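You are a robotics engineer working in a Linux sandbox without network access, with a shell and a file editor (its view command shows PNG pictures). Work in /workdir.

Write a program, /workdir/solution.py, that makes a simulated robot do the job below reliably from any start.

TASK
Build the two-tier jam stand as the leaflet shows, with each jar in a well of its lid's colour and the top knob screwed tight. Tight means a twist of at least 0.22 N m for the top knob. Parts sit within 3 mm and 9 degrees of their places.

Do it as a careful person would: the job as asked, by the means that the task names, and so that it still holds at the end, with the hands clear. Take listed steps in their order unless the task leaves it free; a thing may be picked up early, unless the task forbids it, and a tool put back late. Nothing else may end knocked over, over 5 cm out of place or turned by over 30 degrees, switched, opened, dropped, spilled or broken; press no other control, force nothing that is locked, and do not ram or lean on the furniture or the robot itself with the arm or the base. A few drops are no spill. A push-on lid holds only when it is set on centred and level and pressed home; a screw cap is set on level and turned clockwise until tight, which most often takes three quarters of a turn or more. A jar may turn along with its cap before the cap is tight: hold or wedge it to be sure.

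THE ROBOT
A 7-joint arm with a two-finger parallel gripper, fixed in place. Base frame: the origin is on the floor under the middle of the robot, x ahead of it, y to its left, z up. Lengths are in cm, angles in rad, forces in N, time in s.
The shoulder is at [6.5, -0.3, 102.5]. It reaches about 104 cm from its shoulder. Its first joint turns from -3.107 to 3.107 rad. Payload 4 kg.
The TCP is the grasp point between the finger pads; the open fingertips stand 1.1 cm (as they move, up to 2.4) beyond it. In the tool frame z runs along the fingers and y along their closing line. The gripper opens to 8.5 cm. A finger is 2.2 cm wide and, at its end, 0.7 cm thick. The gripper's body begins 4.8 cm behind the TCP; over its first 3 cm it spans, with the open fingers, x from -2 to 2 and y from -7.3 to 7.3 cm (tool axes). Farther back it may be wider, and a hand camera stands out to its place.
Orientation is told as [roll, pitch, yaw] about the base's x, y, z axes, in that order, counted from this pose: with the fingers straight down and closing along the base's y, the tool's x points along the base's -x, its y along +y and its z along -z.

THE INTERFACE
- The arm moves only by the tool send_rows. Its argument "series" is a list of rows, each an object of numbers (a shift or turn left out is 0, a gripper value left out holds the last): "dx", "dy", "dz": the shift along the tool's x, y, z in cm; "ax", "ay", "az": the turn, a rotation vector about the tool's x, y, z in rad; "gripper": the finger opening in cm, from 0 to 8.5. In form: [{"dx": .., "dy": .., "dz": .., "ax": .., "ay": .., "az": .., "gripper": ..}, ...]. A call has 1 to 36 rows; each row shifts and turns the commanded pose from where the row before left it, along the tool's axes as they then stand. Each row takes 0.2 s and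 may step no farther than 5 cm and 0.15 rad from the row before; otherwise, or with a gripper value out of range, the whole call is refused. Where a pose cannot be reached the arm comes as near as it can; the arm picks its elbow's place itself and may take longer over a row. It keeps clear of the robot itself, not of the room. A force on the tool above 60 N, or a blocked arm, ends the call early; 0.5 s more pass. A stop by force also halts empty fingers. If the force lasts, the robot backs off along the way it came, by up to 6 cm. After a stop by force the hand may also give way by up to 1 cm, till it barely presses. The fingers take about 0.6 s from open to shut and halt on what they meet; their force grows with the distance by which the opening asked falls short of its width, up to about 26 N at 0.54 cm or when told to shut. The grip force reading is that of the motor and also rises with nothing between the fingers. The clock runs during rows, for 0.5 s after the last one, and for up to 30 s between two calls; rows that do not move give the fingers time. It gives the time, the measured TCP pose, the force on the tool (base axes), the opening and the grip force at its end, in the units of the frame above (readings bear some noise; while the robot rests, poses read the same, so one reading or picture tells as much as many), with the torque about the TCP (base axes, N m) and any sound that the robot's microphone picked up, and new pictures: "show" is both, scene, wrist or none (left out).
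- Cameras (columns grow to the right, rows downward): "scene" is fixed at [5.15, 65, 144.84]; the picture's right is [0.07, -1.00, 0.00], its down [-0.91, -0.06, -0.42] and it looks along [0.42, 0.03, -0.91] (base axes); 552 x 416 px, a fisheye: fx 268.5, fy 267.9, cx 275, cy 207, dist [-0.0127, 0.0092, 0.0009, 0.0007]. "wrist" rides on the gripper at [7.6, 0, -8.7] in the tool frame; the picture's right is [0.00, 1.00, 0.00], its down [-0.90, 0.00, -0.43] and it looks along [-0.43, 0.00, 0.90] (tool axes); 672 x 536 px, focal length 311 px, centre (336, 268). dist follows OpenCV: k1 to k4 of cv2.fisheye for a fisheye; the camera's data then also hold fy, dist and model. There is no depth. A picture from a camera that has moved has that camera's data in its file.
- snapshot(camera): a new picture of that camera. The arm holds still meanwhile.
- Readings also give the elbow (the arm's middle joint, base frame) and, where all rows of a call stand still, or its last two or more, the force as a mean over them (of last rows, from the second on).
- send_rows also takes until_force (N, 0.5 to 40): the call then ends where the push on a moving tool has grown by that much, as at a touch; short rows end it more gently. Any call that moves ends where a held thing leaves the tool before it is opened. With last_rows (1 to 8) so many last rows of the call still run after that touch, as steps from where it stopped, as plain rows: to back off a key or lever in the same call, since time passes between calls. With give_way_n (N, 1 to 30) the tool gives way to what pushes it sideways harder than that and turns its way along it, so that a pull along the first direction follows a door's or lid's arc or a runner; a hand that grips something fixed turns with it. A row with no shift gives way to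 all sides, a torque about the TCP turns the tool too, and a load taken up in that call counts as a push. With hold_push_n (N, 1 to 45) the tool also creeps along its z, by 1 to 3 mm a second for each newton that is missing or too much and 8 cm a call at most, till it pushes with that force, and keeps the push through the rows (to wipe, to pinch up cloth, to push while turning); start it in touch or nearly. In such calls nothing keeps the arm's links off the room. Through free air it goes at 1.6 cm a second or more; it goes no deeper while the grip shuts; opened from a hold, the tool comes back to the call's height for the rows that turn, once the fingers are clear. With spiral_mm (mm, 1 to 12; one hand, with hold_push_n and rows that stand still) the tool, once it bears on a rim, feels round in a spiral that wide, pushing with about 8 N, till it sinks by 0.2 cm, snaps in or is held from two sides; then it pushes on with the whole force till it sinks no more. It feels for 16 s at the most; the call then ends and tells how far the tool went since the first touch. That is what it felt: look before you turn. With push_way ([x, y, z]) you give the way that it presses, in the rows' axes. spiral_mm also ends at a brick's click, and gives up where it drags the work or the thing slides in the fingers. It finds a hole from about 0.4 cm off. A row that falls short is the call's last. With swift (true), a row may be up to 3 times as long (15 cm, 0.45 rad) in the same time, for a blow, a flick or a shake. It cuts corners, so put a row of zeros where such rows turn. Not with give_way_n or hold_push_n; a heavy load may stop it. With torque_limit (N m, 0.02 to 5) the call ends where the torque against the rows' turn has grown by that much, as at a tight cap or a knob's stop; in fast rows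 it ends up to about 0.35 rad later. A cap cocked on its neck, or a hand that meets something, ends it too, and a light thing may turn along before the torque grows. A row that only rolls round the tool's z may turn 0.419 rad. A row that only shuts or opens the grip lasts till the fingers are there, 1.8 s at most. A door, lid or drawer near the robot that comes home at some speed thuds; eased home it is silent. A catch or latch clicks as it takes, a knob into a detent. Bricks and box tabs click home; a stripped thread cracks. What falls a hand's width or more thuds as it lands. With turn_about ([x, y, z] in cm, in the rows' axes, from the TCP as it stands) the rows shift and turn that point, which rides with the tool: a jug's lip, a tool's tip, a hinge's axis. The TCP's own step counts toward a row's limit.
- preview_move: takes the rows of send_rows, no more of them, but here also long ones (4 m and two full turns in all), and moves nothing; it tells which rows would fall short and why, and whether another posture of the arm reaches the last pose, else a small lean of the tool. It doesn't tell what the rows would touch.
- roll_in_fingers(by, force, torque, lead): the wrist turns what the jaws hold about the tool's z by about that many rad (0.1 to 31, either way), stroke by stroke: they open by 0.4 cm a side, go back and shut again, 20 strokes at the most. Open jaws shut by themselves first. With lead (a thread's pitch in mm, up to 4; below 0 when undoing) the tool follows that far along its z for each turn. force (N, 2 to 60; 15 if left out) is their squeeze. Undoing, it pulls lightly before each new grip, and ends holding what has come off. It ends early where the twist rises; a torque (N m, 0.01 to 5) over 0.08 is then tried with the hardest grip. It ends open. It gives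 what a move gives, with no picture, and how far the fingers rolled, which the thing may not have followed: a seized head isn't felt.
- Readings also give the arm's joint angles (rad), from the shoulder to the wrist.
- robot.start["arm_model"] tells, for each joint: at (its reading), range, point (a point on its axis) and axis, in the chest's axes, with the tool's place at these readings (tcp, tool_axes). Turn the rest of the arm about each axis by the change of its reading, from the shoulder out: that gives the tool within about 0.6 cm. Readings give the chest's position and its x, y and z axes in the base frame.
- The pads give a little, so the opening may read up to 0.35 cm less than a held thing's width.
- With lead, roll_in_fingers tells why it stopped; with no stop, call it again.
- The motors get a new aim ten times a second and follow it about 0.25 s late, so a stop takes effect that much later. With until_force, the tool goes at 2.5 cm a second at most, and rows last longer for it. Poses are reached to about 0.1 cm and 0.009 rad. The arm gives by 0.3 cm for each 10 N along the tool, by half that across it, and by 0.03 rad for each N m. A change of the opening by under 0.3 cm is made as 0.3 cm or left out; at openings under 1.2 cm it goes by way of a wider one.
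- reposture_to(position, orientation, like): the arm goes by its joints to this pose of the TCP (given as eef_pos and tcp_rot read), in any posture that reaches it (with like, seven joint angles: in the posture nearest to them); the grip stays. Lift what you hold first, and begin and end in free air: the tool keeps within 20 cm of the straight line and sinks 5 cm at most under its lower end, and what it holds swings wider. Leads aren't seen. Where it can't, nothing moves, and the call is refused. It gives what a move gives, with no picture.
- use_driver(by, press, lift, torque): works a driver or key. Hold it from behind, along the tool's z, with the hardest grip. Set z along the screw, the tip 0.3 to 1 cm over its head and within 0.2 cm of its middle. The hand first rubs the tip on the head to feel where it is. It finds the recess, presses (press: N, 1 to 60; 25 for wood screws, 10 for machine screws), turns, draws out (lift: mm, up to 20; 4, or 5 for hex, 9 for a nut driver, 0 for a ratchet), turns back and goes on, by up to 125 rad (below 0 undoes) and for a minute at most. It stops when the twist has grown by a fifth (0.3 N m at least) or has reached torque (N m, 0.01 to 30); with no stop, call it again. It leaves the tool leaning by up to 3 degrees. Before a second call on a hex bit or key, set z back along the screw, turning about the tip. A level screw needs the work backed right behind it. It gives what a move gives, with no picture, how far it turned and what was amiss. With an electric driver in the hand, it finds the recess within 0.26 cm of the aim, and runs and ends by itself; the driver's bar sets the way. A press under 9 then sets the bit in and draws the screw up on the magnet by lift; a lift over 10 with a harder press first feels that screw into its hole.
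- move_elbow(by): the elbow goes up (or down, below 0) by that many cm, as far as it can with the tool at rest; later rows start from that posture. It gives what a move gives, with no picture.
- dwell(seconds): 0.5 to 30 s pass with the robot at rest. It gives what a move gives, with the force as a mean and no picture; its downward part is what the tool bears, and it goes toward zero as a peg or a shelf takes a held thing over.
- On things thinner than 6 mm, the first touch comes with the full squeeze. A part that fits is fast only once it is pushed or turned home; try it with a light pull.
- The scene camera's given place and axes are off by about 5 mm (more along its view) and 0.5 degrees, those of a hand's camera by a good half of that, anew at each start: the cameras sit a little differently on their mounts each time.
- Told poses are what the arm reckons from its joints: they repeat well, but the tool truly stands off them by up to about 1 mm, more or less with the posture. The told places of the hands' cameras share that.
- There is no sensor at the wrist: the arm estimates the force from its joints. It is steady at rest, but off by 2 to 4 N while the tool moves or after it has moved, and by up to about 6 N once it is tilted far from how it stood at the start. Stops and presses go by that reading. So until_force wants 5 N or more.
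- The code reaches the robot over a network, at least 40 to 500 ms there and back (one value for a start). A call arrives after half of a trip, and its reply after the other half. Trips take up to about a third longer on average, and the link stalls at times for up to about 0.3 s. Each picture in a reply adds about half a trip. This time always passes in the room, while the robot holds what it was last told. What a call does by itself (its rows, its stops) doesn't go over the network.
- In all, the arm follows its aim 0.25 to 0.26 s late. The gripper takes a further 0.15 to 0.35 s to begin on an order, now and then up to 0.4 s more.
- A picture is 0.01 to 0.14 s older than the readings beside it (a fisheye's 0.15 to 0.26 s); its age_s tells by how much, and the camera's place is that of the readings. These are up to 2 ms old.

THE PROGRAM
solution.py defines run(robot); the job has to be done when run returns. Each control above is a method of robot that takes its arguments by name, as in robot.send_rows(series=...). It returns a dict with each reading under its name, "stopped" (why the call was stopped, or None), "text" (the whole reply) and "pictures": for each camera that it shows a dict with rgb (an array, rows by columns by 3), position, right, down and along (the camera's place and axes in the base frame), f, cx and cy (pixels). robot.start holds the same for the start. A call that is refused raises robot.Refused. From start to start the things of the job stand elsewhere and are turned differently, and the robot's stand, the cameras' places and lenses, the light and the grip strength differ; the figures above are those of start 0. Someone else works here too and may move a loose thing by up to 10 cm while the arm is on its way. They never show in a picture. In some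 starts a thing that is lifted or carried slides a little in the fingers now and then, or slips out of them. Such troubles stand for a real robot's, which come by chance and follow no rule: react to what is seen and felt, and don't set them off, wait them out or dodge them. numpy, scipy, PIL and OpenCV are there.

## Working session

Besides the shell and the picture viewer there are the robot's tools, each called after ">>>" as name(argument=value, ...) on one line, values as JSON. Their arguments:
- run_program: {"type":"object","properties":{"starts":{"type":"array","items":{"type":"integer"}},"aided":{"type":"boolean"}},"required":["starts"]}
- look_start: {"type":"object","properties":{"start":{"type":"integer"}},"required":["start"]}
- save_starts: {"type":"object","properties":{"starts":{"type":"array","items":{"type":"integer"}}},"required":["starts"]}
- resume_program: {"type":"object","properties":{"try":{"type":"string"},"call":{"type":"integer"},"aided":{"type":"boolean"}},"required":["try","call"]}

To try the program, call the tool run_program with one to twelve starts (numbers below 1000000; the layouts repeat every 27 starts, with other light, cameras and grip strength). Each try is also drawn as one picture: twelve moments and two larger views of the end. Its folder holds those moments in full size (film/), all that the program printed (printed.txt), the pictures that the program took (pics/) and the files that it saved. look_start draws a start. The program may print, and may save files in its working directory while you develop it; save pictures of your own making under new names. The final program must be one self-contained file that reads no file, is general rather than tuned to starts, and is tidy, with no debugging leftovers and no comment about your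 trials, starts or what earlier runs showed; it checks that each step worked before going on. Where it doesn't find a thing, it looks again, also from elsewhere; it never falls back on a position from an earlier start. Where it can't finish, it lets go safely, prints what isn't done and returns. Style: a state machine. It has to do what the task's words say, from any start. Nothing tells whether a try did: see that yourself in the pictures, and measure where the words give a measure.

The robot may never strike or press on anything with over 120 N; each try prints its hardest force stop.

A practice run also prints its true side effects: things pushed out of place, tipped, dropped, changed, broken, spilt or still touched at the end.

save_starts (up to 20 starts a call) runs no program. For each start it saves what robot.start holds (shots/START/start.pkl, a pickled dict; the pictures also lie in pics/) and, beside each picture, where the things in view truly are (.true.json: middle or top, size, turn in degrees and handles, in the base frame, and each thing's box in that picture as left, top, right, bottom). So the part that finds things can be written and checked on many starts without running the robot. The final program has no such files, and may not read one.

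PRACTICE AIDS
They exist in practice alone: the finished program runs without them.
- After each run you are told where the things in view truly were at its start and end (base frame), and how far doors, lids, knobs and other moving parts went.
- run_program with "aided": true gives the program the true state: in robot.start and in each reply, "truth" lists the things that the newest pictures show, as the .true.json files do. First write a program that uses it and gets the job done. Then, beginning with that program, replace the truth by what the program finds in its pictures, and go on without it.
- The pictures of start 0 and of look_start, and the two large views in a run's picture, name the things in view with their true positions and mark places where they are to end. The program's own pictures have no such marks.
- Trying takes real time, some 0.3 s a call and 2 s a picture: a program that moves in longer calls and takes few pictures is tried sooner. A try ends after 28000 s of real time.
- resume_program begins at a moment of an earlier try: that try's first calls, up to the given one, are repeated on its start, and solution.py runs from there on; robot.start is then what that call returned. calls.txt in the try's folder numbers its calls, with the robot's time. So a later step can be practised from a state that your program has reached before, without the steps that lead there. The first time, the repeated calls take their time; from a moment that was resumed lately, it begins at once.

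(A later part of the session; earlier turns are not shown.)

>>> run_program(starts=[110,112,115,122,123,124,125,126,127,129,132,133])

```text
start 110: the program ran to its end; ended at 1538 s after 575 calls; force stops 0; side effects: none; picture: runs/034_start110/film.png
truly, at the start (base frame, cm): jam stand foot middle [64.9, 28.3, 84.3], turned 14.0 degrees; large tier middle [64.4, 65.9, 75.4], turned 89.0 degrees; small tier middle [63.9, 3.4, 75.4], turned -106.0 degrees; strawberry jam jar middle [38.5, -9.2, 76.1], turned 71.0 degrees; marmalade jar middle [69.4, -11.0, 76.1], turned 52.0 degrees; strawberry jam jar middle [48.3, 27.7, 76.1], turned -1.0 degrees; marmalade jar middle [48.9, 4.1, 76.1], turned 81.0 degrees; strawberry jam jar middle [44.9, -23.7, 76.1], turned 135.0 degrees; marmalade jar middle [43.1, 21.1, 76.1], turned 37.0 degrees; strawberry jam jar middle [41.0, 3.1, 76.1], turned -24.0 degrees; marmalade jar middle [40.8, 31.7, 76.1], turned -15.0 degrees; grape jelly jar middle [50.2, 21.3, 76.1], turned 175.0 degrees; grape jelly jar middle [47.9, -9.4, 76.1], turned -159.0 degrees; grape jelly jar middle [49.6, 11.7, 76.1], turned -172.0 degrees; grape jelly jar middle [52.8, -21.8, 76.1], turned -131.0 degrees; short black sleeve middle [46.7, 48.2, 75.0], turned -150.0 degrees
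truly, at the end (base frame, cm): large tier middle [62.2, 25.5, 79.4], turned 114.0 degrees; small tier middle [62.1, 25.5, 87.4], turned -64.0 degrees; strawberry jam jar middle [58.6, 33.4, 80.8], turned 120.0 degrees; marmalade jar middle [54.1, 28.5, 80.8], turned 91.0 degrees; strawberry jam jar middle [70.1, 29.0, 80.8], turned 18.0 degrees; marmalade jar middle [59.0, 17.4, 80.8], turned 93.0 degrees; strawberry jam jar middle [54.3, 21.9, 80.8], turned -135.0 degrees; marmalade jar middle [70.3, 22.5, 80.8], turned 43.0 degrees; strawberry jam jar middle [65.7, 17.5, 80.8], turned 1.0 degrees; marmalade jar middle [65.2, 33.6, 80.8], turned -14.0 degrees; grape jelly jar middle [64.3, 21.0, 88.8], turned 123.0 degrees; grape jelly jar middle [59.9, 29.9, 88.8], turned -83.0 degrees; grape jelly jar middle [66.5, 27.7, 88.8], turned -146.0 degrees; grape jelly jar middle [57.7, 23.2, 88.8], turned -82.0 degrees; green sleeve middle [62.2, 25.5, 90.5], turned -73.0 degrees; thick washer middle [62.2, 25.5, 92.6], turned -4.0 degrees
The stand is built, with each jar in its well and the knob tight.

start 112: the program ran to its end; ended at 1514 s after 581 calls; force stops 0; side effects: none; picture: runs/034_start112/film.png
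truly, at the start (base frame, cm): jam stand foot middle [46.1, 53.1, 84.3], turned -130.0 degrees; large tier middle [22.9, 68.2, 75.4], turned -57.0 degrees; small tier middle [64.0, 35.4, 75.4], turned -39.0 degrees; strawberry jam jar middle [59.5, 1.2, 76.1], turned -7.0 degrees; marmalade jar middle [70.8, 18.1, 76.1], turned 174.0 degrees; strawberry jam jar middle [39.1, 42.5, 76.1], turned -47.0 degrees; marmalade jar middle [49.2, 26.8, 76.1], turned 65.0 degrees; strawberry jam jar middle [52.6, 42.6, 76.1], turned 49.0 degrees; marmalade jar middle [41.2, 20.6, 76.1], turned -115.0 degrees; strawberry jam jar middle [54.9, 20.0, 76.1], turned -13.0 degrees; marmalade jar middle [80.2, 18.3, 76.1], turned -130.0 degrees; grape jelly jar middle [34.3, 37.4, 76.1], turned -57.0 degrees; grape jelly jar middle [57.9, 9.4, 76.1], turned -47.0 degrees; grape jelly jar middle [42.1, 30.0, 76.1], turned 164.0 degrees; grape jelly jar middle [74.7, 26.1, 76.1], turned -98.0 degrees; short black sleeve middle [11.1, 53.7, 75.0], turned 3.0 degrees
truly, at the end (base frame, cm): large tier middle [37.2, 53.5, 79.4], turned -30.0 degrees; small tier middle [37.2, 53.5, 87.4], turned -31.0 degrees; strawberry jam jar middle [32.7, 46.0, 80.8], turned 21.0 degrees; marmalade jar middle [39.4, 45.1, 80.8], turned -145.0 degrees; strawberry jam jar middle [44.7, 49.0, 80.8], turned -34.0 degrees; marmalade jar middle [45.6, 55.6, 80.8], turned 102.0 degrees; strawberry jam jar middle [41.5, 61.0, 80.8], turned 49.0 degrees; marmalade jar middle [34.9, 61.8, 80.8], turned -65.0 degrees; strawberry jam jar middle [29.6, 57.8, 80.8], turned 3.0 degrees; marmalade jar middle [28.8, 51.3, 80.8], turned -80.0 degrees; grape jelly jar middle [39.7, 57.8, 88.8], turned -51.0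 degrees; grape jelly jar middle [34.6, 49.2, 88.8], turned 3.0 degrees; grape jelly jar middle [32.9, 56.0, 88.8], turned -146.0 degrees; grape jelly jar middle [41.4, 50.9, 88.8], turned -32.0 degrees; green sleeve middle [37.2, 53.5, 90.5], turned -146.0 degrees; thick washer middle [37.2, 53.4, 92.6], turned 120.0 degrees
CARRY: stopped in row 6: the held thing left the tool; the commanded pose is now the measured one
The orange jar has slipped out of the fingers.
The stand is built, with each jar in its well and the knob tight.

start 115: the program ran to its end; ended at 1713 s after 592 calls; force stops 0; side effects: none; picture: runs/034_start115/film.png
truly, at the start (base frame, cm): jam stand foot middle [55.9, 52.1, 84.3], turned -114.0 degrees; large tier middle [37.9, 72.2, 75.4], turned -124.0 degrees; small tier middle [89.0, 27.6, 75.4], turned 109.0 degrees; strawberry jam jar middle [76.4, -3.3, 76.1], turned 171.0 degrees; marmalade jar middle [64.4, 21.1, 76.1], turned 58.0 degrees; strawberry jam jar middle [40.3, 46.6, 76.1], turned -10.0 degrees; marmalade jar middle [54.5, 25.5, 76.1], turned 126.0 degrees; strawberry jam jar middle [59.5, 15.4, 76.1], turned -136.0 degrees; marmalade jar middle [68.7, 34.9, 76.1], turned 27.0 degrees; strawberry jam jar middle [66.0, 11.3, 76.1], turned 89.0 degrees; marmalade jar middle [96.9, 7.6, 76.1], turned 146.0 degrees; grape jelly jar middle [43.4, 37.9, 76.1], turned -83.0 degrees; grape jelly jar middle [72.9, 5.3, 76.1], turned -89.0 degrees; grape jelly jar middle [62.8, 30.2, 76.1], turned 139.0 degrees; grape jelly jar middle [72.5, 23.8, 76.1], turned -35.0 degrees; short black sleeve middle [15.8, 57.4, 75.0], turned 11.0 degrees
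truly, at the end (base frame, cm): large tier middle [50.3, 43.8, 79.4], turned -121.0 degrees; small tier middle [50.3, 43.8, 87.4], turned 148.0 degrees; strawberry jam jar middle [45.9, 36.4, 80.8], turned -174.0 degrees; marmalade jar middle [52.4, 35.3, 80.8], turned 74.0 degrees; strawberry jam jar middle [54.7, 51.2, 80.8], turned 29.0 degrees; marmalade jar middle [58.7, 45.8, 80.8], turned 124.0 degrees; strawberry jam jar middle [57.8, 39.2, 80.8], turned -100.0 degrees; marmalade jar middle [48.3, 52.3, 80.8], turned 32.0 degrees; strawberry jam jar middle [42.8, 48.2, 80.8], turned 115.0 degrees; marmalade jar middle [42.0, 41.6, 80.8], turned -155.0 degrees; grape jelly jar middle [53.0, 48.0, 88.8], turned -73.0 degrees; grape jelly jar middle [47.7, 39.6, 88.8], turned -50.0 degrees; grape jelly jar middle [54.5, 41.1, 88.8], turned 153.0 degrees; grape jelly jar middle [46.2, 46.5, 88.8], turned -36.0 degrees; green sleeve middle [50.4, 43.8, 90.5], turned 74.0 degrees; thick washer middle [50.4, 43.8, 92.6], turned 179.0 degrees
The stand is built, with each jar in its well and the knob tight.

start 122: the program ran to its end; ended at 1643 s after 580 calls; force stops 0; side effects: none; picture: runs/034_start122/film.png
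truly, at the start (base frame, cm): jam stand foot middle [49.3, 53.4, 84.3], turned -150.0 degrees; large tier middle [28.2, 65.9, 75.4], turned -47.0 degrees; small tier middle [67.4, 41.6, 75.4], turned -8.0 degrees; strawberry jam jar middle [64.4, 19.7, 76.1], turned -137.0 degrees; marmalade jar middle [72.9, 22.7, 76.1], turned 133.0 degrees; strawberry jam jar middle [55.4, 29.8, 76.1], turned -108.0 degrees; marmalade jar middle [52.6, 21.2, 76.1], turned -25.0 degrees; strawberry jam jar middle [48.6, 36.5, 76.1], turned -134.0 degrees; marmalade jar middle [40.4, 33.2, 76.1], turned 118.0 degrees; strawberry jam jar middle [67.6, 10.0, 76.1], turned 87.0 degrees; marmalade jar middle [87.8, 34.0, 76.1], turned -19.0 degrees; grape jelly jar middle [45.7, 28.0, 76.1], turned 154.0 degrees; grape jelly jar middle [79.8, 15.3, 76.1], turned 152.0 degrees; grape jelly jar middle [76.5, 8.9, 76.1], turned 83.0 degrees; grape jelly jar middle [72.0, 4.0, 76.1], turned 154.0 degrees; green sleeve middle [34.7, 43.1, 75.7], turned 113.0 degrees
truly, at the end (base frame, cm): jam stand foot middle [42.7, 51.2, 84.3], turned -141.0 degrees; large tier middle [42.7, 51.1, 79.4], turned -50.0 degrees; small tier middle [42.7, 51.1, 87.4], turned 40.0 degrees; strawberry jam jar middle [48.3, 44.5, 80.8], turned -92.0 degrees; marmalade jar middle [51.4, 50.4, 80.8], turned 16.0 degrees; strawberry jam jar middle [49.4, 56.6, 80.8], turned -154.0 degrees; strawberry jam jar middle [36.1, 45.6, 80.8], turned 180.0 degrees; marmalade jar middle [42.0, 42.5, 80.8], turned 9.0 degrees; grape jelly jar middle [46.4, 54.3, 88.8], turned 171.0 degrees; grape jelly jar middle [39.5, 54.9, 88.8], turned -162.0 degrees; grape jelly jar middle [45.9, 47.3, 88.8], turned 155.0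 degrees; grape jelly jar middle [38.8, 47.9, 88.8], turned -156.0 degrees; green sleeve middle [42.8, 51.2, 90.5], turned 123.0 degrees; thick washer middle [42.8, 51.2, 92.6], turned 122.0 degrees; top knob middle [42.7, 51.2, 94.8], turned 127.0 degrees; jam stand leaflet middle [72.3, 71.4, 87.3], turned -39.0 degrees
The stand is built, with each jar in its well and the knob tight.

start 123: the program ran to its end; ended at 1382 s after 510 calls; force stops 0; side effects: none; picture: runs/034_start123/film.png
truly, at the start (base frame, cm): jam stand foot middle [53.9, 41.9, 84.3], turned -128.0 degrees; large tier middle [28.9, 55.4, 75.4], turned 170.0 degrees; small tier middle [72.8, 17.7, 75.4], turned -139.0 degrees; strawberry jam jar middle [66.1, -9.6, 76.1], turned -66.0 degrees; marmalade jar middle [89.5, 15.1, 76.1], turned 116.0 degrees; strawberry jam jar middle [40.5, 19.9, 76.1], turned 32.0 degrees; marmalade jar middle [63.9, 0.4, 76.1], turned -96.0 degrees; strawberry jam jar middle [48.5, 17.5, 76.1], turned 39.0 degrees; marmalade jar middle [32.2, 24.8, 76.1], turned 32.0 degrees; strawberry jam jar middle [44.6, 11.3, 76.1], turned -105.0 degrees; marmalade jar middle [85.3, 5.9, 76.1], turned -23.0 degrees; grape jelly jar middle [56.4, 14.8, 76.1], turned 112.0 degrees; grape jelly jar middle [80.6, -13.5, 76.1], turned 98.0 degrees; grape jelly jar middle [65.5, 33.6, 76.1], turned 123.0 degrees; grape jelly jar middle [57.0, 24.5, 76.1], turned -114.0 degrees; short black sleeve middle [41.5, 32.3, 75.0], turned 173.0 degrees
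truly, at the end (base frame, cm): large tier middle [53.9, 41.9, 79.4], turned 142.0 degrees; small tier middle [53.9, 41.9, 87.4], turned -127.0 degrees; strawberry jam jar middle [48.6, 35.1, 80.8], turned -48.0 degrees; marmalade jar middle [55.0, 33.3, 80.8], turned 140.0 degrees; strawberry jam jar middle [60.8, 36.6, 80.8], turned 36.0 degrees; marmalade jar middle [52.8, 50.5, 80.8], turned -43.0 degrees; strawberry jam jar middle [59.2, 48.8, 80.8], turned 44.0 degrees; marmalade jar middle [62.6, 42.9, 80.8], turned 11.0 degrees; strawberry jam jar middle [47.1, 47.2, 80.8], turned -106.0 degrees; marmalade jar middle [45.4, 40.7, 80.8], turned 10.0 degrees; grape jelly jar middle [57.8, 38.9, 88.8], turned 101.0 degrees; grape jelly jar middle [51.0, 38.0, 88.8], turned 142.0 degrees; grape jelly jar middle [49.9, 44.9, 88.8], turned 79.0 degrees; grape jelly jar middle [56.9, 45.9, 88.8], turned -113.0 degrees; green sleeve middle [54.0, 41.9, 90.5], turned 45.0 degrees; thick washer middle [54.0, 41.9, 92.6], turned 178.0 degrees
The stand is built, with each jar in its well and the knob tight.

start 124: the program ran to its end; ended at 1560 s after 592 calls; force stops 0; side effects: none; picture: runs/034_start124/film.png
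truly, at the start (base frame, cm): jam stand foot middle [35.1, 45.9, 84.3], turned -39.0 degrees; large tier middle [12.5, 68.3, 75.4], turned 130.0 degrees; small tier middle [52.7, 40.2, 75.4], turned 50.0 degrees; strawberry jam jar middle [59.3, 12.7, 76.1], turned -49.0 degrees; marmalade jar middle [59.4, 25.8, 76.1], turned -45.0 degrees; strawberry jam jar middle [43.0, 30.5, 76.1], turned 139.0 degrees; marmalade jar middle [37.6, 22.1, 76.1], turned 118.0 degrees; strawberry jam jar middle [44.1, 57.3, 76.1], turned -1.0 degrees; marmalade jar middle [19.2, 38.5, 76.1], turned -42.0 degrees; strawberry jam jar middle [48.6, 14.9, 76.1], turned 56.0 degrees; marmalade jar middle [74.4, 26.6, 76.1], turned -121.0 degrees; grape jelly jar middle [28.2, 35.0, 76.1], turned -110.0 degrees; grape jelly jar middle [59.5, 3.8, 76.1], turned -23.0 degrees; grape jelly jar middle [70.6, 47.2, 76.1], turned 170.0 degrees; grape jelly jar middle [68.2, 11.4, 76.1], turned 122.0 degrees; short black sleeve middle [4.4, 53.1, 75.0], turned 95.0 degrees
truly, at the end (base frame, cm): large tier middle [35.1, 45.9, 79.4], turned -129.0 degrees; small tier middle [35.1, 45.9, 87.4], turned 51.0 degrees; strawberry jam jar middle [29.6, 39.1, 80.8], turned 19.0 degrees; marmalade jar middle [26.4, 45.0, 80.8], turned -5.0 degrees; strawberry jam jar middle [40.6, 52.5, 80.8], turned 140.0 degrees; marmalade jar middle [43.7, 46.7, 80.8], turned 164.0 degrees; strawberry jam jar middle [28.3, 51.4, 80.8], turned -4.0 degrees; marmalade jar middle [34.1, 54.5, 80.8], turned -67.0 degrees; strawberry jam jar middle [41.8, 40.4, 80.8], turned 91.0 degrees; marmalade jar middle [35.9, 37.3, 80.8], turned -92.0 degrees; grape jelly jar middle [38.3, 49.6, 88.8], turned -126.0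 degrees; grape jelly jar middle [31.9, 42.0, 88.8], turned 31.0 degrees; grape jelly jar middle [31.2, 49.0, 88.8], turned 167.0 degrees; grape jelly jar middle [38.9, 42.7, 88.8], turned -165.0 degrees; green sleeve middle [35.0, 45.8, 90.5], turned 66.0 degrees; thick washer middle [35.1, 46.0, 92.6], turned 4.0 degrees
The stand is built, with each jar in its well and the knob tight.

start 125: the program ran to its end; ended at 1607 s after 514 calls; force stops 0; side effects: none; picture: runs/034_start125/film.png
truly, at the start (base frame, cm): jam stand foot middle [50.6, 34.3, 84.3], turned 131.0 degrees; large tier middle [20.3, 62.4, 75.4], turned 33.0 degrees; small tier middle [65.4, 23.5, 75.4], turned -44.0 degrees; strawberry jam jar middle [55.1, 3.0, 76.1], turned -163.0 degrees; marmalade jar middle [81.4, -3.6, 76.1], turned -142.0 degrees; strawberry jam jar middle [31.2, 25.3, 76.1], turned -37.0 degrees; marmalade jar middle [40.1, 22.4, 76.1], turned 174.0 degrees; strawberry jam jar middle [53.6, 49.4, 76.1], turned 50.0 degrees; marmalade jar middle [49.4, 18.1, 76.1], turned -72.0 degrees; strawberry jam jar middle [52.2, 11.2, 76.1], turned 147.0 degrees; marmalade jar middle [64.6, 1.2, 76.1], turned -61.0 degrees; grape jelly jar middle [60.3, 8.8, 76.1], turned -174.0 degrees; grape jelly jar middle [70.9, 11.0, 76.1], turned -127.0 degrees; grape jelly jar middle [81.1, 21.6, 76.1], turned 177.0 degrees; grape jelly jar middle [70.4, -7.9, 76.1], turned 133.0 degrees; short black sleeve middle [37.8, 39.0, 75.0], turned 90.0 degrees
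truly, at the end (base frame, cm): large tier middle [50.6, 34.4, 79.4], turned 41.0 degrees; small tier middle [50.6, 34.3, 87.4], turned 131.0 degrees; strawberry jam jar middle [44.1, 28.7, 80.8], turned -100.0 degrees; marmalade jar middle [42.0, 35.1, 80.8], turned -101.0 degrees; strawberry jam jar middle [56.2, 27.8, 80.8], turned -68.0 degrees; marmalade jar middle [59.2, 33.7, 80.8], turned 172.0 degrees; strawberry jam jar middle [57.2, 40.0, 80.8], turned 27.0 degrees; marmalade jar middle [51.2, 43.0, 80.8], turned -111.0 degrees; strawberry jam jar middle [44.9, 41.0, 80.8], turned 148.0 degrees; marmalade jar middle [49.9, 25.7, 80.8], turned -17.0 degrees; grape jelly jar middle [54.3, 37.6, 88.8], turned -146.0 degrees; grape jelly jar middle [53.8, 30.6, 88.8], turned -135.0 degrees; grape jelly jar middle [47.4, 38.1, 88.8], turned 173.0 degrees; grape jelly jar middle [46.8, 31.1, 88.8], turned 178.0 degrees; green sleeve middle [50.6, 34.4, 90.5], turned -177.0 degrees; thick washer middle [50.6, 34.4, 92.6], turned 10.0 degrees
The stand is built, with each jar in its well and the knob tight.

start 126: the program ran to its end; ended at 1449 s after 541 calls; force stops 0; side effects: none; picture: runs/034_start126/film.png
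truly, at the start (base frame, cm): jam stand foot middle [49.4, 30.6, 84.3], turned -55.0 degrees; large tier middle [27.4, 52.4, 75.4], turned -54.0 degrees; small tier middle [67.3, 20.6, 75.4], turned -63.0 degrees; strawberry jam jar middle [63.9, -8.7, 76.1], turned -100.0 degrees; marmalade jar middle [79.1, 0.5, 76.1], turned 15.0 degrees; strawberry jam jar middle [42.8, 18.8, 76.1], turned 115.0 degrees; marmalade jar middle [48.4, -0.4, 76.1], turned -118.0 degrees; strawberry jam jar middle [60.4, 38.0, 76.1], turned 92.0 degrees; marmalade jar middle [55.5, -11.0, 76.1], turned 174.0 degrees; strawberry jam jar middle [73.4, -3.8, 76.1], turned -75.0 degrees; marmalade jar middle [51.6, 14.2, 76.1], turned -26.0 degrees; grape jelly jar middle [32.2, 20.2, 76.1], turned 156.0 degrees; grape jelly jar middle [68.5, 3.0, 76.1], turned 52.0 degrees; grape jelly jar middle [60.4, 7.4, 76.1], turned 17.0 degrees; grape jelly jar middle [76.7, 9.9, 76.1], turned -16.0 degrees; short black sleeve middle [20.6, 32.0, 75.0], turned 80.0 degrees
truly, at the end (base frame, cm): large tier middle [53.9, 32.9, 79.4], turned -144.0 degrees; small tier middle [53.8, 32.9, 87.4], turned 126.0 degrees; strawberry jam jar middle [46.8, 27.8, 80.8], turned -87.0 degrees; marmalade jar middle [52.5, 24.3, 80.8], turned 43.0 degrees; strawberry jam jar middle [60.9, 38.0, 80.8], turned 137.0 degrees; marmalade jar middle [55.2, 41.5, 80.8], turned -93.0 degrees; strawberry jam jar middle [58.9, 25.8, 80.8], turned 97.0 degrees; marmalade jar middle [45.4, 34.2, 80.8], turned -117.0 degrees; strawberry jam jar middle [48.8, 40.0, 80.8], turned -30.0 degrees; marmalade jar middle [62.5, 31.4, 80.8], turned -16.0 degrees; grape jelly jar middle [57.9, 35.8, 88.8], turned -177.0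 degrees; grape jelly jar middle [49.8, 29.9, 88.8], turned 83.0 degrees; grape jelly jar middle [56.7, 28.9, 88.8], turned 8.0 degrees; grape jelly jar middle [51.0, 37.0, 88.8], turned -15.0 degrees; green sleeve middle [53.9, 32.9, 90.5], turned -120.0 degrees; thick washer middle [54.0, 32.9, 92.6], turned -147.0 degrees
The stand is built, with each jar in its well and the knob tight.

start 127: the program ran to its end; ended at 2049 s after 661 calls; force stops 0; side effects: none; picture: runs/034_start127/film.png
truly, at the start (base frame, cm): jam stand foot middle [59.2, 8.1, 84.3], turned -84.0 degrees; large tier middle [53.3, 36.6, 75.4], turned -85.0 degrees; small tier middle [73.0, -15.0, 75.4], turned -76.0 degrees; strawberry jam jar middle [61.3, -42.2, 76.1], turned 80.0 degrees; marmalade jar middle [60.1, -24.5, 76.1], turned -139.0 degrees; strawberry jam jar middle [73.7, 7.5, 76.1], turned -176.0 degrees; marmalade jar middle [42.7, -14.4, 76.1], turned -66.0 degrees; strawberry jam jar middle [58.2, -5.8, 76.1], turned 33.0 degrees; marmalade jar middle [80.7, -28.8, 76.1], turned -176.0 degrees; strawberry jam jar middle [55.6, -35.8, 76.1], turned -148.0 degrees; marmalade jar middle [47.2, -22.5, 76.1], turned 111.0 degrees; grape jelly jar middle [47.2, -4.4, 76.1], turned -65.0 degrees; grape jelly jar middle [47.4, -35.5, 76.1], turned -112.0 degrees; grape jelly jar middle [74.5, -0.6, 76.1], turned -86.0 degrees; grape jelly jar middle [52.1, -14.5, 76.1], turned 74.0 degrees; short black sleeve middle [38.6, 13.0, 75.0], turned -66.0 degrees
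truly, at the end (base frame, cm): large tier middle [59.2, 8.1, 79.4], turned -174.0 degrees; small tier middle [59.1, 8.1, 87.4], turned 7.0 degrees; strawberry jam jar middle [50.5, 7.3, 80.8], turned 155.0 degrees; marmalade jar middle [65.9, 2.6, 80.8], turned -97.0 degrees; strawberry jam jar middle [67.8, 9.1, 80.8], turned -180.0 degrees; marmalade jar middle [53.7, 1.4, 80.8], turned -174.0 degrees; strawberry jam jar middle [60.0, -0.4, 80.8], turned -113.0 degrees; marmalade jar middle [52.4, 13.7, 80.8], turned 157.0 degrees; grape jelly jar middle [64.1, 8.8, 88.8], turned -66.0 degrees; grape jelly jar middle [54.2, 7.5, 88.8], turned -67.0 degrees; grape jelly jar middle [58.6, 13.1, 88.8], turned -131.0 degrees; grape jelly jar middle [59.8, 3.2, 88.8], turned 125.0 degrees; green sleeve middle [59.2, 8.1, 90.5], turned 34.0 degrees; thick washer middle [59.2, 8.2, 92.6], turned 45.0 degrees; top knob middle [59.2, 8.1, 94.8], turned 36.0 degrees; jam stand leaflet middle [93.2, 1.6, 87.3], turned -80.0 degrees
CARRY: stopped in row 8: the held thing left the tool; the commanded pose is now the measured one
The green sleeve has slipped out of the fingers.
CARRY: stopped in row 5: the held thing left the tool; the commanded pose is now the measured one
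The red jar has slipped out of the fingers.
The stand is built, with each jar in its well and the knob tight.

start 129: the program ran to its end; ended at 1793 s after 689 calls; force stops 0; side effects: none; picture: runs/034_start129/film.png
truly, at the start (base frame, cm): jam stand foot middle [47.0, 46.5, 84.3], turned -6.0 degrees; large tier middle [27.2, 63.0, 75.4], turned 30.0 degrees; small tier middle [75.0, 24.1, 75.4], turned -144.0 degrees; strawberry jam jar middle [72.0, 1.5, 76.1], turned 66.0 degrees; marmalade jar middle [69.6, 38.3, 76.1], turned -57.0 degrees; strawberry jam jar middle [40.3, 20.9, 76.1], turned -44.0 degrees; marmalade jar middle [43.8, 14.7, 76.1], turned -38.0 degrees; strawberry jam jar middle [56.8, 18.0, 76.1], turned -25.0 degrees; marmalade jar middle [30.5, 38.6, 76.1], turned -21.0 degrees; strawberry jam jar middle [60.2, 38.1, 76.1], turned 5.0 degrees; marmalade jar middle [45.9, 7.0, 76.1], turned 47.0 degrees; grape jelly jar middle [35.1, 32.6, 76.1], turned -68.0 degrees; grape jelly jar middle [61.5, -7.7, 76.1], turned 14.0 degrees; grape jelly jar middle [52.3, 11.0, 76.1], turned 19.0 degrees; grape jelly jar middle [61.6, 3.3, 76.1], turned -106.0 degrees; short black sleeve middle [9.9, 72.9, 75.0], turned -91.0 degrees
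truly, at the end (base frame, cm): large tier middle [47.0, 46.5, 79.4], turned -3.0 degrees; small tier middle [46.9, 46.5, 87.4], turned -96.0 degrees; strawberry jam jar middle [46.5, 37.9, 80.8], turned 101.0 degrees; marmalade jar middle [41.2, 53.1, 80.8], turned -31.0 degrees; strawberry jam jar middle [55.7, 46.0, 80.8], turned -35.0 degrees; marmalade jar middle [52.7, 40.0, 80.8], turned -5.0 degrees; strawberry jam jar middle [38.3, 47.0, 80.8], turned 14.0 degrees; marmalade jar middle [53.5, 52.3, 80.8], turned -23.0 degrees; strawberry jam jar middle [47.4, 55.2, 80.8], turned 39.0 degrees; marmalade jar middle [40.5, 40.7, 80.8], turned 147.0 degrees; grape jelly jar middle [47.5, 51.4, 88.8], turned -54.0 degrees; grape jelly jar middle [46.4, 41.6, 88.8], turned 83.0 degrees; grape jelly jar middle [51.8, 45.9, 88.8], turned 35.0 degrees; grape jelly jar middle [42.0, 47.1, 88.8], turned -73.0 degrees; green sleeve middle [47.0, 46.6, 90.5], turned -20.0 degrees; thick washer middle [46.9, 46.5, 92.6], turned -153.0 degrees
CARRY: stopped in row 9: the held thing left the tool; the commanded pose is now the measured one
The orange jar has slipped out of the fingers.
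The stand is built, with each jar in its well and the knob tight.

start 132: the program ran to its end; ended at 1567 s after 552 calls; force stops 0; side effects: none; picture: runs/034_start132/film.png
truly, at the start (base frame, cm): jam stand foot middle [48.3, 44.3, 84.3], turned -42.0 degrees; large tier middle [30.4, 71.7, 75.4], turned 53.0 degrees; small tier middle [84.4, 35.5, 75.4], turned -140.0 degrees; strawberry jam jar middle [68.6, 16.7, 76.1], turned -170.0 degrees; marmalade jar middle [64.8, 44.8, 76.1], turned 153.0 degrees; strawberry jam jar middle [41.4, 24.0, 76.1], turned -40.0 degrees; marmalade jar middle [46.3, 30.0, 76.1], turned -89.0 degrees; strawberry jam jar middle [45.4, 59.1, 76.1], turned 118.0 degrees; marmalade jar middle [37.1, 37.0, 76.1], turned -131.0 degrees; strawberry jam jar middle [60.8, 11.4, 76.1], turned -93.0 degrees; marmalade jar middle [57.4, 28.4, 76.1], turned -61.0 degrees; grape jelly jar middle [67.9, 4.2, 76.1], turned -32.0 degrees; grape jelly jar middle [62.5, 33.7, 76.1], turned 97.0 degrees; grape jelly jar middle [91.0, 22.5, 76.1], turned -23.0 degrees; grape jelly jar middle [50.5, 23.5, 76.1], turned 21.0 degrees; short black sleeve middle [16.9, 56.7, 75.0], turned 35.0 degrees
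truly, at the end (base frame, cm): large tier middle [48.4, 44.3, 79.4], turned 47.0 degrees; small tier middle [48.3, 44.3, 87.4], turned -132.0 degrees; strawberry jam jar middle [42.0, 50.2, 80.8], turned -161.0 degrees; marmalade jar middle [57.0, 44.6, 80.8], turned -129.0 degrees; strawberry jam jar middle [54.6, 38.3, 80.8], turned -23.0 degrees; marmalade jar middle [39.7, 44.0, 80.8], turned -58.0 degrees; strawberry jam jar middle [54.2, 50.6, 80.8], turned 91.0 degrees; marmalade jar middle [48.6, 35.7, 80.8], turned -139.0 degrees; strawberry jam jar middle [42.5, 37.9, 80.8], turned -25.0 degrees; marmalade jar middle [48.0, 53.0, 80.8], turned -8.0 degrees; grape jelly jar middle [44.6, 47.6, 88.8], turned 43.0 degrees; grape jelly jar middle [51.6, 47.9, 88.8], turned 126.0 degrees; grape jelly jar middle [45.0, 40.6, 88.8], turned 8.0 degrees; grape jelly jar middle [52.0, 41.0, 88.8], turned 5.0 degrees; green sleeve middle [48.4, 44.3, 90.5], turned 6.0 degrees; thick washer middle [48.4, 44.3, 92.6], turned 116.0 degrees
The stand is built, with each jar in its well and the knob tight.

start 133: the program ran to its end; ended at 1553 s after 556 calls; force stops 0; side effects: none; picture: runs/034_start133/film.png
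truly, at the start (base frame, cm): jam stand foot middle [29.9, 39.4, 84.3], turned -153.0 degrees; large tier middle [14.6, 65.9, 75.4], turned 47.0 degrees; small tier middle [58.1, 34.3, 75.4], turned -43.0 degrees; strawberry jam jar middle [58.3, 0.5, 76.1], turned -59.0 degrees; marmalade jar middle [75.6, 17.2, 76.1], turned 139.0 degrees; strawberry jam jar middle [37.2, 52.4, 76.1], turned 163.0 degrees; marmalade jar middle [29.6, 16.2, 76.1], turned -172.0 degrees; strawberry jam jar middle [51.0, 45.4, 76.1], turned -113.0 degrees; marmalade jar middle [67.4, 11.4, 76.1], turned -76.0 degrees; strawberry jam jar middle [41.0, 19.8, 76.1], turned 70.0 degrees; marmalade jar middle [68.4, 23.4, 76.1], turned 176.0 degrees; grape jelly jar middle [38.4, 13.0, 76.1], turned -8.0 degrees; grape jelly jar middle [58.1, 17.4, 76.1], turned 135.0 degrees; grape jelly jar middle [47.7, 52.8, 76.1], turned 13.0 degrees; grape jelly jar middle [49.7, 13.5, 76.1], turned -92.0 degrees; short black sleeve middle [11.0, 42.3, 75.0], turned 34.0 degrees
truly, at the end (base frame, cm): large tier middle [29.9, 39.5, 79.4], turned 27.0 degrees; small tier middle [29.9, 39.4, 87.4], turned 28.0 degrees; strawberry jam jar middle [22.1, 35.5, 80.8], turned 7.0 degrees; marmalade jar middle [27.2, 31.3, 80.8], turned 136.0 degrees; strawberry jam jar middle [37.7, 43.4, 80.8], turned -174.0 degrees; marmalade jar middle [32.6, 47.7, 80.8], turned -146.0 degrees; strawberry jam jar middle [26.0, 47.2, 80.8], turned -119.0 degrees; marmalade jar middle [21.7, 42.2, 80.8], turned -32.0 degrees; strawberry jam jar middle [33.8, 31.7, 80.8], turned 89.0 degrees; marmalade jar middle [38.2, 36.7, 80.8], turned -141.0 degrees; grape jelly jar middle [27.6, 43.8, 88.8], turned 48.0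 degrees; grape jelly jar middle [25.4, 37.1, 88.8], turned 164.0 degrees; grape jelly jar middle [34.3, 41.7, 88.8], turned 3.0 degrees; grape jelly jar middle [32.2, 35.0, 88.8], turned -39.0 degrees; green sleeve middle [30.0, 39.5, 90.5], turned -32.0 degrees; thick washer middle [30.0, 39.4, 92.6], turned -2.0 degrees
The stand is built, with each jar in its well and the knob tight.
```

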